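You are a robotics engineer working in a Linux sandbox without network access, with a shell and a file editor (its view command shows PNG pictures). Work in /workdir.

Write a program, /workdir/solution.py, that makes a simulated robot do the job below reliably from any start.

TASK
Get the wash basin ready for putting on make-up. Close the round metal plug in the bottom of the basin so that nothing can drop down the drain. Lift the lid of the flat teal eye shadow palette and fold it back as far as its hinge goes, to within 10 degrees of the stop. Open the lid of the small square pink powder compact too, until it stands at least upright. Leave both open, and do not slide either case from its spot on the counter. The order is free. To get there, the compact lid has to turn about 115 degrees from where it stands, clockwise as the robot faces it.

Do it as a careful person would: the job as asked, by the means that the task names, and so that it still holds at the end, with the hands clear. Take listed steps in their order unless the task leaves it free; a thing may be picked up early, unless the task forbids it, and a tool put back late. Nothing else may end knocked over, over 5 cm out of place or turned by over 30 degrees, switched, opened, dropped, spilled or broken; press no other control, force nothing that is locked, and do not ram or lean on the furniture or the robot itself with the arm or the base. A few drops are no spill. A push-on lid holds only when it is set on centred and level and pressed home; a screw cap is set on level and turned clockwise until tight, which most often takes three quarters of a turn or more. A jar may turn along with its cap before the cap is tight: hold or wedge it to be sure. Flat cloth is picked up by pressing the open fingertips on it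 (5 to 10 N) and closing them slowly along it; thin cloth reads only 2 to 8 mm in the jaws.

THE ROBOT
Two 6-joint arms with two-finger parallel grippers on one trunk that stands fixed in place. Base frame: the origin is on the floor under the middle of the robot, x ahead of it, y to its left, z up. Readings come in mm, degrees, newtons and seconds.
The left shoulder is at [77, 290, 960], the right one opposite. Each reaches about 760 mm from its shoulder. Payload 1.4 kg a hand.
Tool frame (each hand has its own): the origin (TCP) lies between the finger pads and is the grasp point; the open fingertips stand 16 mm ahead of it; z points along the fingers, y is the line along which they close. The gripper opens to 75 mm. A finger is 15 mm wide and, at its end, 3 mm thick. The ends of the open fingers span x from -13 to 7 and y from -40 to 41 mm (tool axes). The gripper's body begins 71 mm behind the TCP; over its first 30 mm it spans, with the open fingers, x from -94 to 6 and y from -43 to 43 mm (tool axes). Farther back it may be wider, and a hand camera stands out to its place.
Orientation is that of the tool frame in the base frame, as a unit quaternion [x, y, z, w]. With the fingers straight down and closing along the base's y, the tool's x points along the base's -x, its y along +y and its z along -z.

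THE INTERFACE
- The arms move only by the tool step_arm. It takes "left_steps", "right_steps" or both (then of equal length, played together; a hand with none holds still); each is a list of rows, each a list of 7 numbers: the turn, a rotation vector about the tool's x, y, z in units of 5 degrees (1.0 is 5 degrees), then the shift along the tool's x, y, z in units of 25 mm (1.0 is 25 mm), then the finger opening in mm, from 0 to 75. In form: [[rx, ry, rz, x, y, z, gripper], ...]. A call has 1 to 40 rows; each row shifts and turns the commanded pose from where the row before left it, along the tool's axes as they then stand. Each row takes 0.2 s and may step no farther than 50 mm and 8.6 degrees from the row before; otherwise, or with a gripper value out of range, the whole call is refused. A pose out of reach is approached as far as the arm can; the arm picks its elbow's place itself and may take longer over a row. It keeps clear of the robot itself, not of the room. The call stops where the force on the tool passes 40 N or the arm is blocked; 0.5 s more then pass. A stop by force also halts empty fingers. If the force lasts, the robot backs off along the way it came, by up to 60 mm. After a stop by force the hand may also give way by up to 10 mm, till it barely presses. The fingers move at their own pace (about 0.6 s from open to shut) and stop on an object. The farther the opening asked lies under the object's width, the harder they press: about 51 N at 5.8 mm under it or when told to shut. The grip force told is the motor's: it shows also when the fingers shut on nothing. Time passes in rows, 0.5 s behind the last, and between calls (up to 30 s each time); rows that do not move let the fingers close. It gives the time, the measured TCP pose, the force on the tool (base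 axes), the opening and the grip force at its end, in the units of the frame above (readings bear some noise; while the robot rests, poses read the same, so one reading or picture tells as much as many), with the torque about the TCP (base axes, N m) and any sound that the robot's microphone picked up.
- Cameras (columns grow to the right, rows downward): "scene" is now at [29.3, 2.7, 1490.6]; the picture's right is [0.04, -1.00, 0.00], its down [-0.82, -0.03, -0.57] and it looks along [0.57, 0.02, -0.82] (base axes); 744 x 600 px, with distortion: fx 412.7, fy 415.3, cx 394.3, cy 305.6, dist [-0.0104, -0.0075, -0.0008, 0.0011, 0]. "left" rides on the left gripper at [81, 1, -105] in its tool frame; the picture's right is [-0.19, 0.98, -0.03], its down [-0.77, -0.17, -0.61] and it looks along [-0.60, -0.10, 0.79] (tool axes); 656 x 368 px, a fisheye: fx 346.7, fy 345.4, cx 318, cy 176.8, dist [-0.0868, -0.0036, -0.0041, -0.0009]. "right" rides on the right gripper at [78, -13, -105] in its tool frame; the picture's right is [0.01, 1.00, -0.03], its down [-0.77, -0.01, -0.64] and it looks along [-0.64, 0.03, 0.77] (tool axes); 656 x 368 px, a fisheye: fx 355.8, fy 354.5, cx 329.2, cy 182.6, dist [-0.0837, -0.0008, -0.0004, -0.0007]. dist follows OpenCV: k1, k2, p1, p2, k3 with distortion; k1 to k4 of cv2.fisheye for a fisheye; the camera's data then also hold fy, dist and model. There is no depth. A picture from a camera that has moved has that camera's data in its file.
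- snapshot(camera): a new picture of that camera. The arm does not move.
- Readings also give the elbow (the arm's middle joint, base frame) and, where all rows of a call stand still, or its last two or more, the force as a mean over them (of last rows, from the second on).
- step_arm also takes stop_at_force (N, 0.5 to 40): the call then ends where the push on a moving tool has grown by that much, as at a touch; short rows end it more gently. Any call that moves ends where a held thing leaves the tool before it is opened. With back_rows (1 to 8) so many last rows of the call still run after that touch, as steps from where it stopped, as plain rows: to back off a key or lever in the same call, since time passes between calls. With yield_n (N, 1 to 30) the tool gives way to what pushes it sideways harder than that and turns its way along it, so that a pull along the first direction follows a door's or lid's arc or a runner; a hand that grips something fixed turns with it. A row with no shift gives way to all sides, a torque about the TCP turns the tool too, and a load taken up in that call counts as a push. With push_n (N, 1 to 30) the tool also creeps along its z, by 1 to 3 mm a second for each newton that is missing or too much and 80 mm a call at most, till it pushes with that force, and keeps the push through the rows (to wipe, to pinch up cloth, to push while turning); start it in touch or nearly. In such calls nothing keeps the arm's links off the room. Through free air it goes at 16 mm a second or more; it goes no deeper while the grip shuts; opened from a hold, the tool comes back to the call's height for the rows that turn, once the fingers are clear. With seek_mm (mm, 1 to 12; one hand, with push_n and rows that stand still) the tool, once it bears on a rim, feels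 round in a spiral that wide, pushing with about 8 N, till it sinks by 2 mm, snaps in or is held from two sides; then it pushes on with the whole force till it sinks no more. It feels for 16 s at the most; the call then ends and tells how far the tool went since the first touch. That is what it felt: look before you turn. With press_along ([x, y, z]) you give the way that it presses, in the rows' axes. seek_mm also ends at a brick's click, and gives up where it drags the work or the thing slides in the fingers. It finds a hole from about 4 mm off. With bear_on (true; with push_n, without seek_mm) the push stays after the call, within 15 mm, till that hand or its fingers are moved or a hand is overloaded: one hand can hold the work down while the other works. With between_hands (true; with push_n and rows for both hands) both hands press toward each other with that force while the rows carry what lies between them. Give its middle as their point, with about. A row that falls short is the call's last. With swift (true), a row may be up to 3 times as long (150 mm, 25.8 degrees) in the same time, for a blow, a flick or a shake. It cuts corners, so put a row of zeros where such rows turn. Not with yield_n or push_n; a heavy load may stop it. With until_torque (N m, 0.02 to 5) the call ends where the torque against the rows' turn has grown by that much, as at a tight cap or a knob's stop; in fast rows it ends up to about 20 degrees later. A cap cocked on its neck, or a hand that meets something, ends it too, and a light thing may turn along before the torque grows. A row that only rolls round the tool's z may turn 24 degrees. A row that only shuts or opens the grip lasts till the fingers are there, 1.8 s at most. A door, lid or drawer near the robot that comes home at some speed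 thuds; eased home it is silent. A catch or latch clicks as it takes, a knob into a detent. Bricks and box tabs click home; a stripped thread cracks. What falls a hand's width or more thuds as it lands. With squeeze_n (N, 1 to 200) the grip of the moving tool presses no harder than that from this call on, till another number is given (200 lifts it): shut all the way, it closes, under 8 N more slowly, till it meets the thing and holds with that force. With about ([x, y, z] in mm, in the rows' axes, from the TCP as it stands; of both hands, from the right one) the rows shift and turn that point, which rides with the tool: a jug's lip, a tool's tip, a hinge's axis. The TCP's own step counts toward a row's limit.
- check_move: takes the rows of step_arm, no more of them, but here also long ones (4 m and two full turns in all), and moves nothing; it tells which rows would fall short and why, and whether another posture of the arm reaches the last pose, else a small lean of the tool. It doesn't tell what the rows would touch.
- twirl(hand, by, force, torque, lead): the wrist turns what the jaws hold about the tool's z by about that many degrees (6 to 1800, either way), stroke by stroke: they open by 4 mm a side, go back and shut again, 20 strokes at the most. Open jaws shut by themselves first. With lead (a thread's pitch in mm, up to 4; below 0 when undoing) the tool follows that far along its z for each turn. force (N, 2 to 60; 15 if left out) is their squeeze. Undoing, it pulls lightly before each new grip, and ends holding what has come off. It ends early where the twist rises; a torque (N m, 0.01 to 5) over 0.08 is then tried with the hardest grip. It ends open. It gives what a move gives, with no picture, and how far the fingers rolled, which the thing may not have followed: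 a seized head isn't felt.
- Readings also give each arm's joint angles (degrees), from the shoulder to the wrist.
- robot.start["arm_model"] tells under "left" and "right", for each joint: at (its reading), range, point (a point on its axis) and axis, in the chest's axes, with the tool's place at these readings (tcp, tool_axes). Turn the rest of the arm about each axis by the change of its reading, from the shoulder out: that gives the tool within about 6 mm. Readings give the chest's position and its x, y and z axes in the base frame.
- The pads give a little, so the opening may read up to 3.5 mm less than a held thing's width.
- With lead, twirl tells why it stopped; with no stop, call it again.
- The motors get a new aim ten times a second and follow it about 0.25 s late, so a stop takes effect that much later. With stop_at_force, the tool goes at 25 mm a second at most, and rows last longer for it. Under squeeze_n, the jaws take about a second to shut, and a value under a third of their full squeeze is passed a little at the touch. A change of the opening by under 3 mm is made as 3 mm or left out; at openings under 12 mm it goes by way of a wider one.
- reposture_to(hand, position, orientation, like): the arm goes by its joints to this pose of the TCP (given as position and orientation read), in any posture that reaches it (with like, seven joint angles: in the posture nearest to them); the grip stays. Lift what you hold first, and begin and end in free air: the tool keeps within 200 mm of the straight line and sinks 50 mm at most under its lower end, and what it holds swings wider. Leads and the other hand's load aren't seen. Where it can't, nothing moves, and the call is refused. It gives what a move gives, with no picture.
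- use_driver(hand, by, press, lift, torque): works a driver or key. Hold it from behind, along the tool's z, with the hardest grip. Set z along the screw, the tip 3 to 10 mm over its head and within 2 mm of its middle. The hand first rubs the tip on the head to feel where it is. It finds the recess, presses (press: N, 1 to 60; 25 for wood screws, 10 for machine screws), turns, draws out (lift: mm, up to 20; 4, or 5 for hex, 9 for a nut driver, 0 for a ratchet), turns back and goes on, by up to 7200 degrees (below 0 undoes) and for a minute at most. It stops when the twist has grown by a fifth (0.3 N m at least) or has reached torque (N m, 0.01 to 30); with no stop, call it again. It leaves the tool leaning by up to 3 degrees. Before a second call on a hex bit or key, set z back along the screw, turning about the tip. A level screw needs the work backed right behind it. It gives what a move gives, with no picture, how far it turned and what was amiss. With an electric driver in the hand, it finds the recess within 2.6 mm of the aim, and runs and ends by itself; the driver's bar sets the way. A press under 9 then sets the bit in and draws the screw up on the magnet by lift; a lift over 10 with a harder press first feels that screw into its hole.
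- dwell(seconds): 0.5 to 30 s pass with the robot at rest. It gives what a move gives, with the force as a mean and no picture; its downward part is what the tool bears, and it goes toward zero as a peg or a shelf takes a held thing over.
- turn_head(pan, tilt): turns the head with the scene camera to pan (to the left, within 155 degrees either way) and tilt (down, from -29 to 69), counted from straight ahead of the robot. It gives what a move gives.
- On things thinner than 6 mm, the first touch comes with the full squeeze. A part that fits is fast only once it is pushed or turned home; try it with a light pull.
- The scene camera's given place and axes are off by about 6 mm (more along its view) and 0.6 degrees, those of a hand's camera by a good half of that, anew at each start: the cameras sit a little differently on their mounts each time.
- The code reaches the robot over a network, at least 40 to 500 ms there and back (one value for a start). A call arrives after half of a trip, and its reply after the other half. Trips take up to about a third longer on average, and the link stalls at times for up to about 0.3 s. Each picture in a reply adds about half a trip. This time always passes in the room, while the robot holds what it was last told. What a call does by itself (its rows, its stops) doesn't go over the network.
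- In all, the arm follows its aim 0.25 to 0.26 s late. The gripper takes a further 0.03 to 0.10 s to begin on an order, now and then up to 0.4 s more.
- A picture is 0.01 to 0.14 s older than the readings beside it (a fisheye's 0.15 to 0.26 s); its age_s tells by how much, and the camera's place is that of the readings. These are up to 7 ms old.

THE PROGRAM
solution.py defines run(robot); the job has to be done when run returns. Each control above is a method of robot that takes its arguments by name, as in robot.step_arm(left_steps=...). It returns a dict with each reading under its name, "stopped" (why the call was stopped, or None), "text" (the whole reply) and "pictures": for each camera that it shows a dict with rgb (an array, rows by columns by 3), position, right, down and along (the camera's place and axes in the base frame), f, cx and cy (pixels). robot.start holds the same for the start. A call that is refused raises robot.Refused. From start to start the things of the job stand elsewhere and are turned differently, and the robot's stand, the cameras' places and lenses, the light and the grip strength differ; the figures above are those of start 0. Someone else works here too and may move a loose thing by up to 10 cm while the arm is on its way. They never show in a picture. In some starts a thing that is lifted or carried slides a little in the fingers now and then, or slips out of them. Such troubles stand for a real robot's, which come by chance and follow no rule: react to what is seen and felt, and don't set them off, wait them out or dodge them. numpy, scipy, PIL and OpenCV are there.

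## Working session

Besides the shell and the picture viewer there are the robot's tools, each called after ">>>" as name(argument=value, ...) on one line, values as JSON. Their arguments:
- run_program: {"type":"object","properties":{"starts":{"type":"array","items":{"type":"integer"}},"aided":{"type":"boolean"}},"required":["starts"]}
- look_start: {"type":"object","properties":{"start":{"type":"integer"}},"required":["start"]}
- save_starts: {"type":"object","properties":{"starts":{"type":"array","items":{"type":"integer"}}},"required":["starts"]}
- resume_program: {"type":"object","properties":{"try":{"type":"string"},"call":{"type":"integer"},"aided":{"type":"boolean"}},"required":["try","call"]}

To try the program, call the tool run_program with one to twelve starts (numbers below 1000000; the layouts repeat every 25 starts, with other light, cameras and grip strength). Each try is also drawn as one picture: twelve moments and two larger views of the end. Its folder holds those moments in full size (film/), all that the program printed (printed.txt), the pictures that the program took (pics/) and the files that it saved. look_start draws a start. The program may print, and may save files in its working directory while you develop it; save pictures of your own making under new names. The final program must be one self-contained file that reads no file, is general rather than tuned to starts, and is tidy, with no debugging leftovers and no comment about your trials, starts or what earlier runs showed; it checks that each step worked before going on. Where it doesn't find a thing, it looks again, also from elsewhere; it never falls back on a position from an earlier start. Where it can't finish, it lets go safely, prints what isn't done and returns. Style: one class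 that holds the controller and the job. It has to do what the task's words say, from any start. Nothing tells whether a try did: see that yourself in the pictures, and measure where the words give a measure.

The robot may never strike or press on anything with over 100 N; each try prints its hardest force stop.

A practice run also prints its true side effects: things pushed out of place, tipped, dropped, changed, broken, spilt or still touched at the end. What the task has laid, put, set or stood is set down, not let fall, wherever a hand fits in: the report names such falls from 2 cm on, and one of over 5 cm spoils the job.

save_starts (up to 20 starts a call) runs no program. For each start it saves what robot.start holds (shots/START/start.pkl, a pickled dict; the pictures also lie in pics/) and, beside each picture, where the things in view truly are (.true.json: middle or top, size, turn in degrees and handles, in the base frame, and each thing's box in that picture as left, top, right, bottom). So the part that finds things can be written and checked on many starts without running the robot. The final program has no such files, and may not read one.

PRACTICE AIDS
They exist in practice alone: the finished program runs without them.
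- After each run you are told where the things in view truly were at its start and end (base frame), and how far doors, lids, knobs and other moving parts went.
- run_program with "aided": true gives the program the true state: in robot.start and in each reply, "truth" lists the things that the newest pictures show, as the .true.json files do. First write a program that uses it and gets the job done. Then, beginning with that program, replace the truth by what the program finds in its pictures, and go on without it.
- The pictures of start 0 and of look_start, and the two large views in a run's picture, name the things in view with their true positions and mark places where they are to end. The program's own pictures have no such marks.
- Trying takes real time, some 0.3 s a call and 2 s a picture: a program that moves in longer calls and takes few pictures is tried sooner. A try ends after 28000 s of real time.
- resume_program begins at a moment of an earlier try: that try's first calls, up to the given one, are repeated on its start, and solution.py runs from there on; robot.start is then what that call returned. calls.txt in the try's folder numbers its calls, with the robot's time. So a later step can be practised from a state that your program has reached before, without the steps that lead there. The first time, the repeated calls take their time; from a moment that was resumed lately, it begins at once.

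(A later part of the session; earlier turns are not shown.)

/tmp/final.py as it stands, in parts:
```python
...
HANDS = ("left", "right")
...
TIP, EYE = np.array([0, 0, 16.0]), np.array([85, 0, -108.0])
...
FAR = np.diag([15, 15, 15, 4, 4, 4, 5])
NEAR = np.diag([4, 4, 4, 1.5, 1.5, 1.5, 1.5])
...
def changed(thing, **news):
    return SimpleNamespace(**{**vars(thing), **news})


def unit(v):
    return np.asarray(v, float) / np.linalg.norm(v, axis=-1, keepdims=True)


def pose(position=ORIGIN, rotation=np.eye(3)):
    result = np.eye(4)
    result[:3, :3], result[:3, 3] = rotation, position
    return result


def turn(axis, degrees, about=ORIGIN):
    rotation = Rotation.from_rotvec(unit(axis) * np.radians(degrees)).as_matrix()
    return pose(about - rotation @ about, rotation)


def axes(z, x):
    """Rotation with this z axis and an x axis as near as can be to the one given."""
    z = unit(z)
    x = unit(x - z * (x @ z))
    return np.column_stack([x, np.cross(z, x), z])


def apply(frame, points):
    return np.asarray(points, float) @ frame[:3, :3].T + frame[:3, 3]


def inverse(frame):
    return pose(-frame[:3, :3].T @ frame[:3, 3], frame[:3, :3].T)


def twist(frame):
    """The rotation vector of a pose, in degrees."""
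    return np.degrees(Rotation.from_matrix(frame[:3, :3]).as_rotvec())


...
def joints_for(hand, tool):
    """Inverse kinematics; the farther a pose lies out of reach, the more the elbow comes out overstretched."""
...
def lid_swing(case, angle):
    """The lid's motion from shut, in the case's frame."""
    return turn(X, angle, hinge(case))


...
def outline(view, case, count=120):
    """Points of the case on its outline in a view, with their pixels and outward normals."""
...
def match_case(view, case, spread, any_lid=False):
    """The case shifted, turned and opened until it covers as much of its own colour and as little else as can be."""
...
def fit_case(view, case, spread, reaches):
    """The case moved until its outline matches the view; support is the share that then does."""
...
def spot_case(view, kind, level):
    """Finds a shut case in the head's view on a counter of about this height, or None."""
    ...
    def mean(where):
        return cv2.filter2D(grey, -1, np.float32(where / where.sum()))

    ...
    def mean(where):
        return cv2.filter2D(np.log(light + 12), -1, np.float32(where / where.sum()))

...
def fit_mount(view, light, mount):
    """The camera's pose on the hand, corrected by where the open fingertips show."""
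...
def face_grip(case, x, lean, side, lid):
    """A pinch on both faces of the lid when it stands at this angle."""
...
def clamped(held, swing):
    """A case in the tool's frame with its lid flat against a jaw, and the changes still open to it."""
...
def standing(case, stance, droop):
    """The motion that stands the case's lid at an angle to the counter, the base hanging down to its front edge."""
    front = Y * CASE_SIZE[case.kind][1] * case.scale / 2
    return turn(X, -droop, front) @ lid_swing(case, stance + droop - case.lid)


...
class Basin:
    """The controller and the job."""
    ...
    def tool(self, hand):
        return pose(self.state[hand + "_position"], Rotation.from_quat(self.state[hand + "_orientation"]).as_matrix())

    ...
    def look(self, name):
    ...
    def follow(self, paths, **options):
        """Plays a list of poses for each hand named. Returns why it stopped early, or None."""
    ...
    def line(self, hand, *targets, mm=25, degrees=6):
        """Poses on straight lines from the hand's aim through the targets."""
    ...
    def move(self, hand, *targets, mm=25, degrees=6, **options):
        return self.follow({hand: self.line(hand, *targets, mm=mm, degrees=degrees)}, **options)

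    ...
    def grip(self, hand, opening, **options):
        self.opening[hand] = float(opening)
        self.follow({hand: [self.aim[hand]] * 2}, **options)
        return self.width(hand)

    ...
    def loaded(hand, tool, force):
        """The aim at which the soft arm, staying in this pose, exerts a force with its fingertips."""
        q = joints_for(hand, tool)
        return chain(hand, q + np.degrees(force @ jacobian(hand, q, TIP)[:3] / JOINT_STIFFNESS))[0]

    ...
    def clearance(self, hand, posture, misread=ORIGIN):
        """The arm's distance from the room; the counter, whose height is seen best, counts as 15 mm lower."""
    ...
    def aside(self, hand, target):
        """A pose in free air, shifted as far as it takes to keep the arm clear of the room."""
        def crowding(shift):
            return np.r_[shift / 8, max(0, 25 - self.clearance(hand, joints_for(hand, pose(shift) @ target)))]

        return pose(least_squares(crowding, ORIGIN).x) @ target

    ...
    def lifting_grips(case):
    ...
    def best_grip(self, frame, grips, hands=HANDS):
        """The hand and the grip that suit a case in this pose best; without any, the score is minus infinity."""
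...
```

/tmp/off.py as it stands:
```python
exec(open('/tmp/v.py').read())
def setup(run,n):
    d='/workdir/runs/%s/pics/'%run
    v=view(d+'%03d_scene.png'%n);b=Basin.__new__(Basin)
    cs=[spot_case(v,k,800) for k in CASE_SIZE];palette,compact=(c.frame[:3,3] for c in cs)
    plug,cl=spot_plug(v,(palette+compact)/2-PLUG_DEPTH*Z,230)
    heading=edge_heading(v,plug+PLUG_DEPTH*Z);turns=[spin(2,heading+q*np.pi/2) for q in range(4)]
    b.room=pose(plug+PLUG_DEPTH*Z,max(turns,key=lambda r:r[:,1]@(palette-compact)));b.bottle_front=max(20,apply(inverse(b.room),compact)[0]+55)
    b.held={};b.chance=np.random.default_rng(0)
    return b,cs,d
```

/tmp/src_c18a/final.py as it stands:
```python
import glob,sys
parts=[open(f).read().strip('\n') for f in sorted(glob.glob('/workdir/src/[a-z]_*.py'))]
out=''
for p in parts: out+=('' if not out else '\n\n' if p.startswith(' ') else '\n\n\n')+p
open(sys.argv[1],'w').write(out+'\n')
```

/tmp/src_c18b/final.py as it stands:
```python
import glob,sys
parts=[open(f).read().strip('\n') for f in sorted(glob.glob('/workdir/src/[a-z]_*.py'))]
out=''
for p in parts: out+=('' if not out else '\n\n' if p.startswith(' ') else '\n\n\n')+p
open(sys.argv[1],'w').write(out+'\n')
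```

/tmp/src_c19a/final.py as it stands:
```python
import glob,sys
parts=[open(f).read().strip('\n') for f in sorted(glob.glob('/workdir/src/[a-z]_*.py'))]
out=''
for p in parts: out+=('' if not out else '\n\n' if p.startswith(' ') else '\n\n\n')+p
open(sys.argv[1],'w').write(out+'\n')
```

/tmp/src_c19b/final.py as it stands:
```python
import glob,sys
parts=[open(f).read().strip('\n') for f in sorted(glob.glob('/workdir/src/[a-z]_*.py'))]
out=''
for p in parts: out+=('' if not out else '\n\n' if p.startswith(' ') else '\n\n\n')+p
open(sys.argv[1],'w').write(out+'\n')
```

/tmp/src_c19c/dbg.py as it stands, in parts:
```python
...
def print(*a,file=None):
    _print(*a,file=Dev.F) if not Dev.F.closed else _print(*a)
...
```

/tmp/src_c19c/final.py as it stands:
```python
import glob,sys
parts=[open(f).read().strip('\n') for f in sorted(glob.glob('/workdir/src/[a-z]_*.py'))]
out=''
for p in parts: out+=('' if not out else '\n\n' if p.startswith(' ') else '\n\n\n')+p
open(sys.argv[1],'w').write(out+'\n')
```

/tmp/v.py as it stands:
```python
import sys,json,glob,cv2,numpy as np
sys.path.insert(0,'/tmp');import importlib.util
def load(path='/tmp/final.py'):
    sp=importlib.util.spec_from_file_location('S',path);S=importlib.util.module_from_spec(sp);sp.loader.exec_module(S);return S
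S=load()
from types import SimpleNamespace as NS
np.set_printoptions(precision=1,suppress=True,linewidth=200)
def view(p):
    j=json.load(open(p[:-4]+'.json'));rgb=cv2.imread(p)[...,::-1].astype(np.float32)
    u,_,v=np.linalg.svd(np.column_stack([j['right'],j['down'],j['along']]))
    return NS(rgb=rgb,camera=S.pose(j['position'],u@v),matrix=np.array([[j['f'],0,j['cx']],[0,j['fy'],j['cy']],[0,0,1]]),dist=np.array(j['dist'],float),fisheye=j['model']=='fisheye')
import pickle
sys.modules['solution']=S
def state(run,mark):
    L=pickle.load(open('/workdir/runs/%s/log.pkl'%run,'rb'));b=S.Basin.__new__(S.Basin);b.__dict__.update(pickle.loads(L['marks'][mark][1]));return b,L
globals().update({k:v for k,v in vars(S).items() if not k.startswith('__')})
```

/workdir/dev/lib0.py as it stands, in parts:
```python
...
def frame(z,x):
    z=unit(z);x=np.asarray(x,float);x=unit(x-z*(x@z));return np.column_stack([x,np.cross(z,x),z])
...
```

View /workdir/dev/t.png

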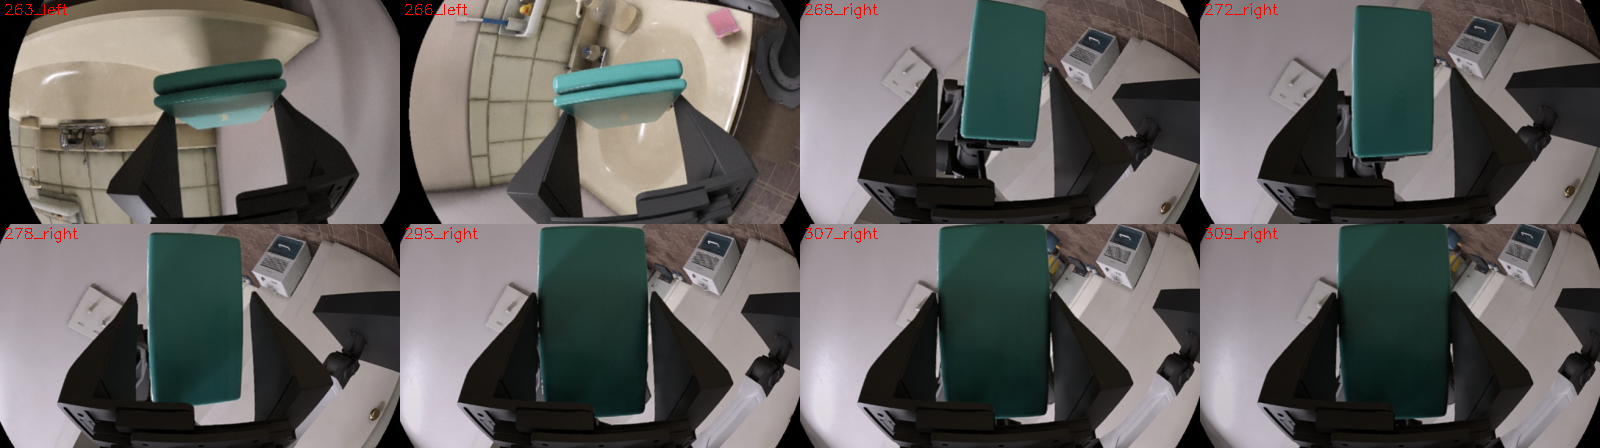

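```bash
cd /workdir && python - <<'E'
import cv2,numpy as np
d='runs/131_start379/pics/'
def L(n): return np.log(cv2.imread(d+'%03d_left.png'%n).astype(np.float32).mean(-1)+12)
ims=[]
for n in (225,228,232,238,246,249,253,256,259,263,266,336,348,355,363):
    im=cv2.GaussianBlur(cv2.imread(d+'%03d_left.png'%n).astype(np.float32).max(-1),(0,0),.7)
    out=[]
    for rows,(a,b),s in ((range(255,285),(170,260),1),(range(240,265),(510,610),-1)):
        xs=[]
        for r in rows:
            g=np.diff(np.log(im[r,a:b]+12))*-s;k=g.argmax();w=np.maximum(g[max(0,k-2):k+3],0);xs.append(a+max(0,k-2)+(w@np.arange(len(w)))/w.sum())
        out.append(np.median(xs))
    print(n,np.round(out,1),round(out[1]-out[0],1))
E
python - <<'E'
import glob,pickle,numpy as np
R=[]
for p in glob.glob('/workdir/runs/*/log.pkl'):
    run=p.split('/')[-2]
    if int(run.split('_')[0])<85: continue
    try: L=pickle.load(open(p,'rb'))['log']
    except Exception: continue
    for h in('left','right'):
        g=np.array([e['g'] for e in L if e['h']==h])
        k=[0]+[i for i in range(1,len(g)) if abs(g[i]-g[i-1])>.35]
        segs=[(round(float(np.median(g[a:b])),1),b-a) for a,b in zip(k,k[1:]+[len(g)])] if len(g) else []
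        for a,b in zip(segs,segs[1:]):
            if 71.3<a[0]<74.3 and a[1]>=3: R.append((a[0],a[1],b[0],run,h))
for r in sorted(R,reverse=True)[:45]: print(r)
E
```

```text
225 [201.  570.9] 369.8
228 [201.1 570.9] 369.8
232 [199.4 570.9] 371.5
238 [199.4 570.9] 371.5
246 [201.  570.9] 369.9
249 [200.9 571. ] 370.1
253 [200.9 570.9] 370.0
256 [201.1 570.9] 369.8
259 [202.1 569.6] 367.5
263 [201.9 569.5] 367.6
266 [245.7 517.7] 272.1
336 [200.1 571.8] 371.7
348 [201.1 571. ] 369.9
355 [200.9 571.1] 370.2
363 [198.9 570.9] 372.0
(74.2, 5, 74.9, '114_start304', 'right')
(74.2, 5, 74.9, '114_start304', 'left')
(74.2, 4, 75.0, '091_start54', 'left')
(74.2, 3, 75.0, '091_start54', 'right')
(74.2, 3, 74.9, '114_start304', 'right')
(74.1, 6, 75.0, '095_start116', 'right')
(73.4, 4, 73.8, '103_start43', 'right')
(73.4, 3, 75.0, '103_start43', 'right')
(73.3, 4, 74.9, '115_start318', 'right')
(72.9, 3, 75.0, '103_start118', 'right')
(72.9, 3, 73.3, '103_start118', 'right')
(72.7, 4, 73.3, '119_start343', 'right')
(72.7, 3, 75.0, '119_start343', 'right')
(72.4, 5, 75.0, '115_start320', 'left')
(72.2, 5, 75.1, '119_start344', 'left')
(72.2, 5, 75.0, '115_start319', 'left')
(72.2, 3, 75.0, '115_start320', 'right')
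(71.9, 7, 75.1, '119_start344', 'right')
(71.6, 4, 75.0, '119_start338', 'left')
(71.6, 3, 75.1, '119_start344', 'left')
(71.4, 5, 75.0, '124_start338', 'left')
(71.4, 4, 75.0, '101_start130', 'left')
(71.4, 3, 71.8, '119_start338', 'right')
```

```bash
cd /workdir; cat > /tmp/a.py <<'E'
exec(open('/tmp/off.py').read())
b,(c,_),d=setup('131_start379',19)
c=spot_case(view(d+'223_scene.png'),'palette',800)
if c.frame[:3,1]@[np.cos(np.radians(59)),np.sin(np.radians(59)),0]<0: c.frame=c.frame@turn(Z,180)
g=b.best_grip(c.frame,b.lifting_grips(c),['left']);print(c.scale,g.score,apply(g.frame,TIP),g.frame[:3,:3]*100)
c.scale=74.6/70
sj=json.load(open(d+'000_left.json'));print(sj)
v=view(d+'016_left.png');light=np.percentile([view(d+'%03d_left.png'%n).rgb.max(-1) for n in(2,5,9,12,16)],75,axis=0)
import pickle
print(glob.glob('/workdir/shots/379/*'))
pickle.dump((c,g),open('/tmp/cg.pkl','wb'))
E
python /tmp/a.py
```

```text
1.08 16.158176892049756 [-30.   -0.3  15.3] [[-71.9   0.   69.5]
 [  0.  100.    0. ]
 [-69.5   0.  -71.9]]
{'position': [246.3, 223.6, 1109.8], 'right': [0.1561, 0.9877, 0.0052], 'down': [0.8135, -0.1316, 0.5665], 'along': [0.5602, -0.0842, -0.8241], 'f': 330.6, 'cx': 347.7, 'cy': 186.4, 'fy': 329.4, 'dist': [-0.0783, 0.0004, 0.0007, -0.002], 'model': 'fisheye', 'age_s': 0.203}
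[]
```

>>> save_starts(starts=[379,371])

```text
shots/379: start.pkl, pics/000_scene.true.json, pics/000_right.true.json, pics/000_left.true.json
shots/371: start.pkl, pics/000_scene.true.json, pics/000_right.true.json, pics/000_left.true.json
```

```bash
cd /workdir && cat >> /tmp/off.py <<'E'
def mount_of(start,d,h,ns):
    s=pickle.load(open('/workdir/shots/%d/start.pkl'%start,'rb'));T=pose(s[h+'_position'],Rotation.from_quat(s[h+'_orientation']).as_matrix())
    V=[view(d+'%03d_%s.png'%(n,h)) for n in ns];given=inverse(T)@view(d+'000_%s.png'%h).camera
    return given,fit_mount(V[-1],np.percentile([v.rgb.max(-1) for v in V],75,axis=0),given)
def draw(v,f):
    im=cv2.resize(v.rgb[...,::-1].astype(np.uint8),None,fx=1.2,fy=1.2)
    for p in outline(v,f)[1]: cv2.circle(im,tuple(np.int32(p*1.2+.6)),1,(0,0,255),-1)
    return im
E
cat > /tmp/a.py <<'E'
exec(open('/tmp/off.py').read())
d='/workdir/runs/131_start379/pics/';c,g=pickle.load(open('/tmp/cg.pkl','rb'))
given,M=mount_of(379,d,'left',(2,5,9,12,16));ims=[]
f=changed(c,frame=inverse(g.frame))
for n in (246,249,253,256,259,263,266):
    v=view(d+'%03d_left.png'%n);v.camera=M
    fs=[fit_case(v,match_case(v,changed(f,frame=f.frame@turn(Y,a,np.array([-30,0,15.]))@turn(X,r)),FAR),NEAR,(12,6,4,3)) for a,r in ((0,0),(-20,0),(-40,10),(-40,-10),(-55,0))];f=max(fs,key=lambda f:f.support)
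    T=inverse(f.frame);print(n,round(f.support,2),apply(T,TIP+37.5*Y),apply(T,TIP-37.5*Y),'y',T[:3,1]*57.3,'z',T[:3,2]*100);ims.append(draw(v,f))
d='/workdir/runs/131_start371/pics/'
b,(c,_),d=setup('131_start371',18)
if c.frame[:3,1]@[np.cos(np.radians(32)),np.sin(np.radians(32)),0]<0: c.frame=c.frame@turn(Z,180)
ns=[int(p[-12:-9]) for p in sorted(glob.glob(d+'*left.png'))][1:6]
given,M=mount_of(371,d,'left',ns);g=face_grip(c,0,0,1,113)
v=view(d+'370_left.png');v.camera=M;h,sp=clamped(changed(c,frame=inverse(g.frame),lid=113,grip=g),12);sp[:,:2]*=4;sp[:,5]*=4
f=fit_case(v,match_case(v,h,sp),np.clip(sp,-5,5),(5,3,3));T=inverse(f.frame@lid_swing(f,f.lid));print(f.support,f.lid,apply(T,TIP),T[:3,2]*100);ims.append(draw(v,f))
T=c.frame@standing(f,119,0)@inverse(f.frame);e=g.normal@g.frame[:3,:3]+unit(EYE-TIP);W=T@pose(70*unit(e));print('aside',(inverse(W)@b.aside('left',W))[:3,3],joints_for('left',T),joints_for('left',W),b.clearance('left',joints_for('left',W)))
cv2.imwrite('/workdir/dev/t.png',np.vstack([np.hstack(ims[i:i+2]) for i in (2,4,6)]))
E
python /tmp/a.py
```

```text
246 0.88 [-26.   37.4  22.4] [-25.3 -37.5  17.6] y [-0.5 57.2  3.6] z [ 69.4   5.2 -71.8]
249 0.81 [-26.3  37.6  21. ] [-25.9 -37.3  17.7] y [-0.3 57.2  2.6] z [ 70.8   3.5 -70.6]
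253 0.67 [-28.8  37.6  15.7] [-29.1 -37.4  13.9] y [ 0.2 57.3  1.3] z [ 72.2   1.4 -69.2]
256 0.67 [-28.9  37.6  14.7] [-29.3 -37.4  13.4] y [ 0.3 57.3  1. ] z [ 72.4   0.8 -69. ]
259 0.67 [-28.8  37.5  14.4] [-29.2 -37.5  13.2] y [ 0.3 57.3  0.9] z [ 72.3   0.7 -69. ]
263 0.66 [-29.1  37.8  13.9] [-29.  -37.2  13.7] y [-0.  57.3  0.1] z [ 71.8   0.2 -69.6]
266 0.52 [-31.2  38.1  21. ] [-30.9 -36.9  21.4] y [-0.2 57.3 -0.3] z [ 84.4  -0.  -53.6]
0.14705882352941177 67.43076930869044 [-9.1 25.  25.7] [  4.9 -99.9   2.1]
aside [0. 0. 0.] [-47.1  21.  112.   20.6  80.5  73.6] [-45.6   8.5 113.4  31.5  81.1  75. ] 69.39872359266012
```

View /workdir/dev/t.png

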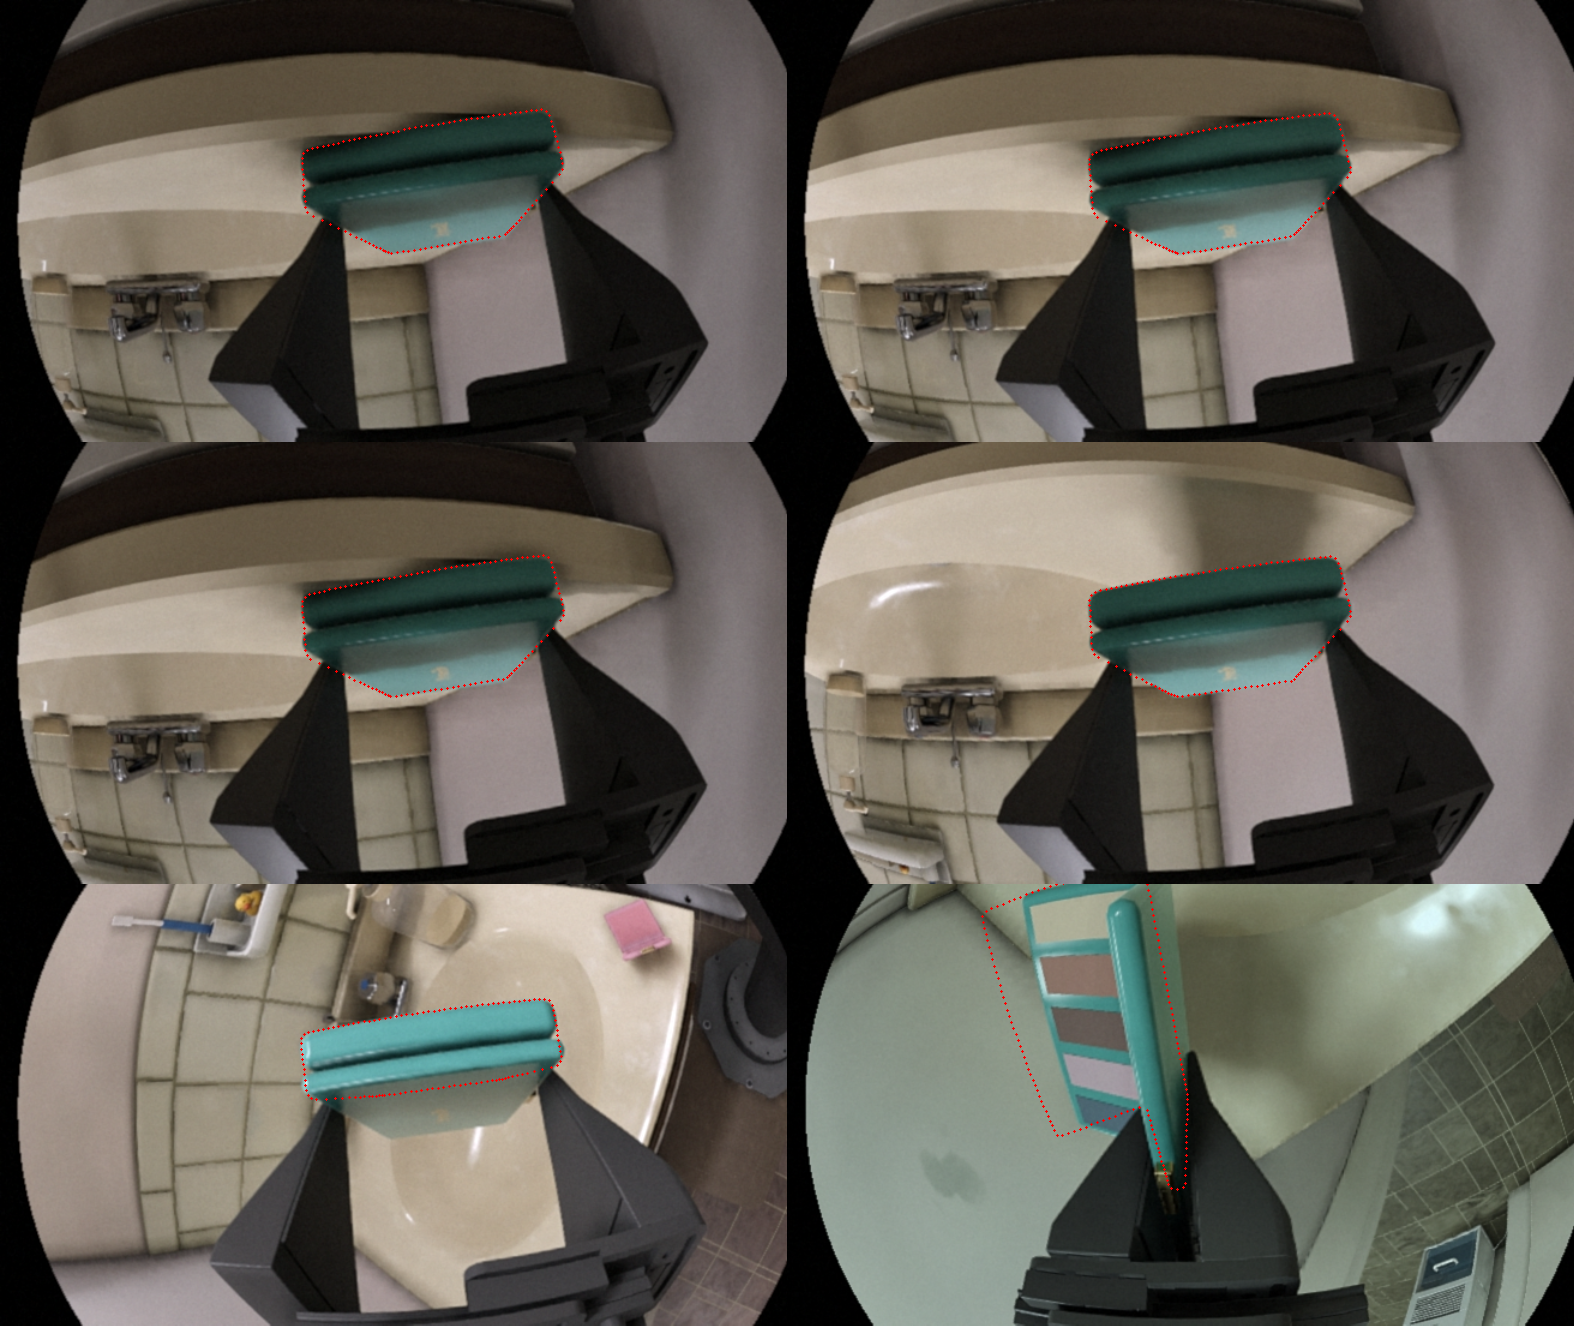

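```bash
cd /workdir && cat /tmp/final.py > solution.py && cat >> solution.py <<'E'

np.set_printoptions(precision=1,suppress=True,linewidth=200)
def run(robot):
    b=Basin(robot);b.opening['right']=0.0;T={h:b.tool(h) for h in HANDS}
    def tell(tag):
        s=b.state;print(tag,s.get('stopped'),*[f"| {h[0]} w {s[h+'_gripper_width']} f {s[h+'_finger_force']} moved {apply(b.tool(h),TIP)-apply(T[h],TIP)} F {s[h+'_contact_force']}" for h in HANDS])
    tell('start')
    b.grip('left',75);tell('open')
    b.grip('left',75);tell('open2')
    e=unit([-.155,0,-1.515])
    for k in range(3):
        b.move('left',b.aim['left']@pose(12*e),mm=6);tell('pull')
E
```

```text
(no output)
```

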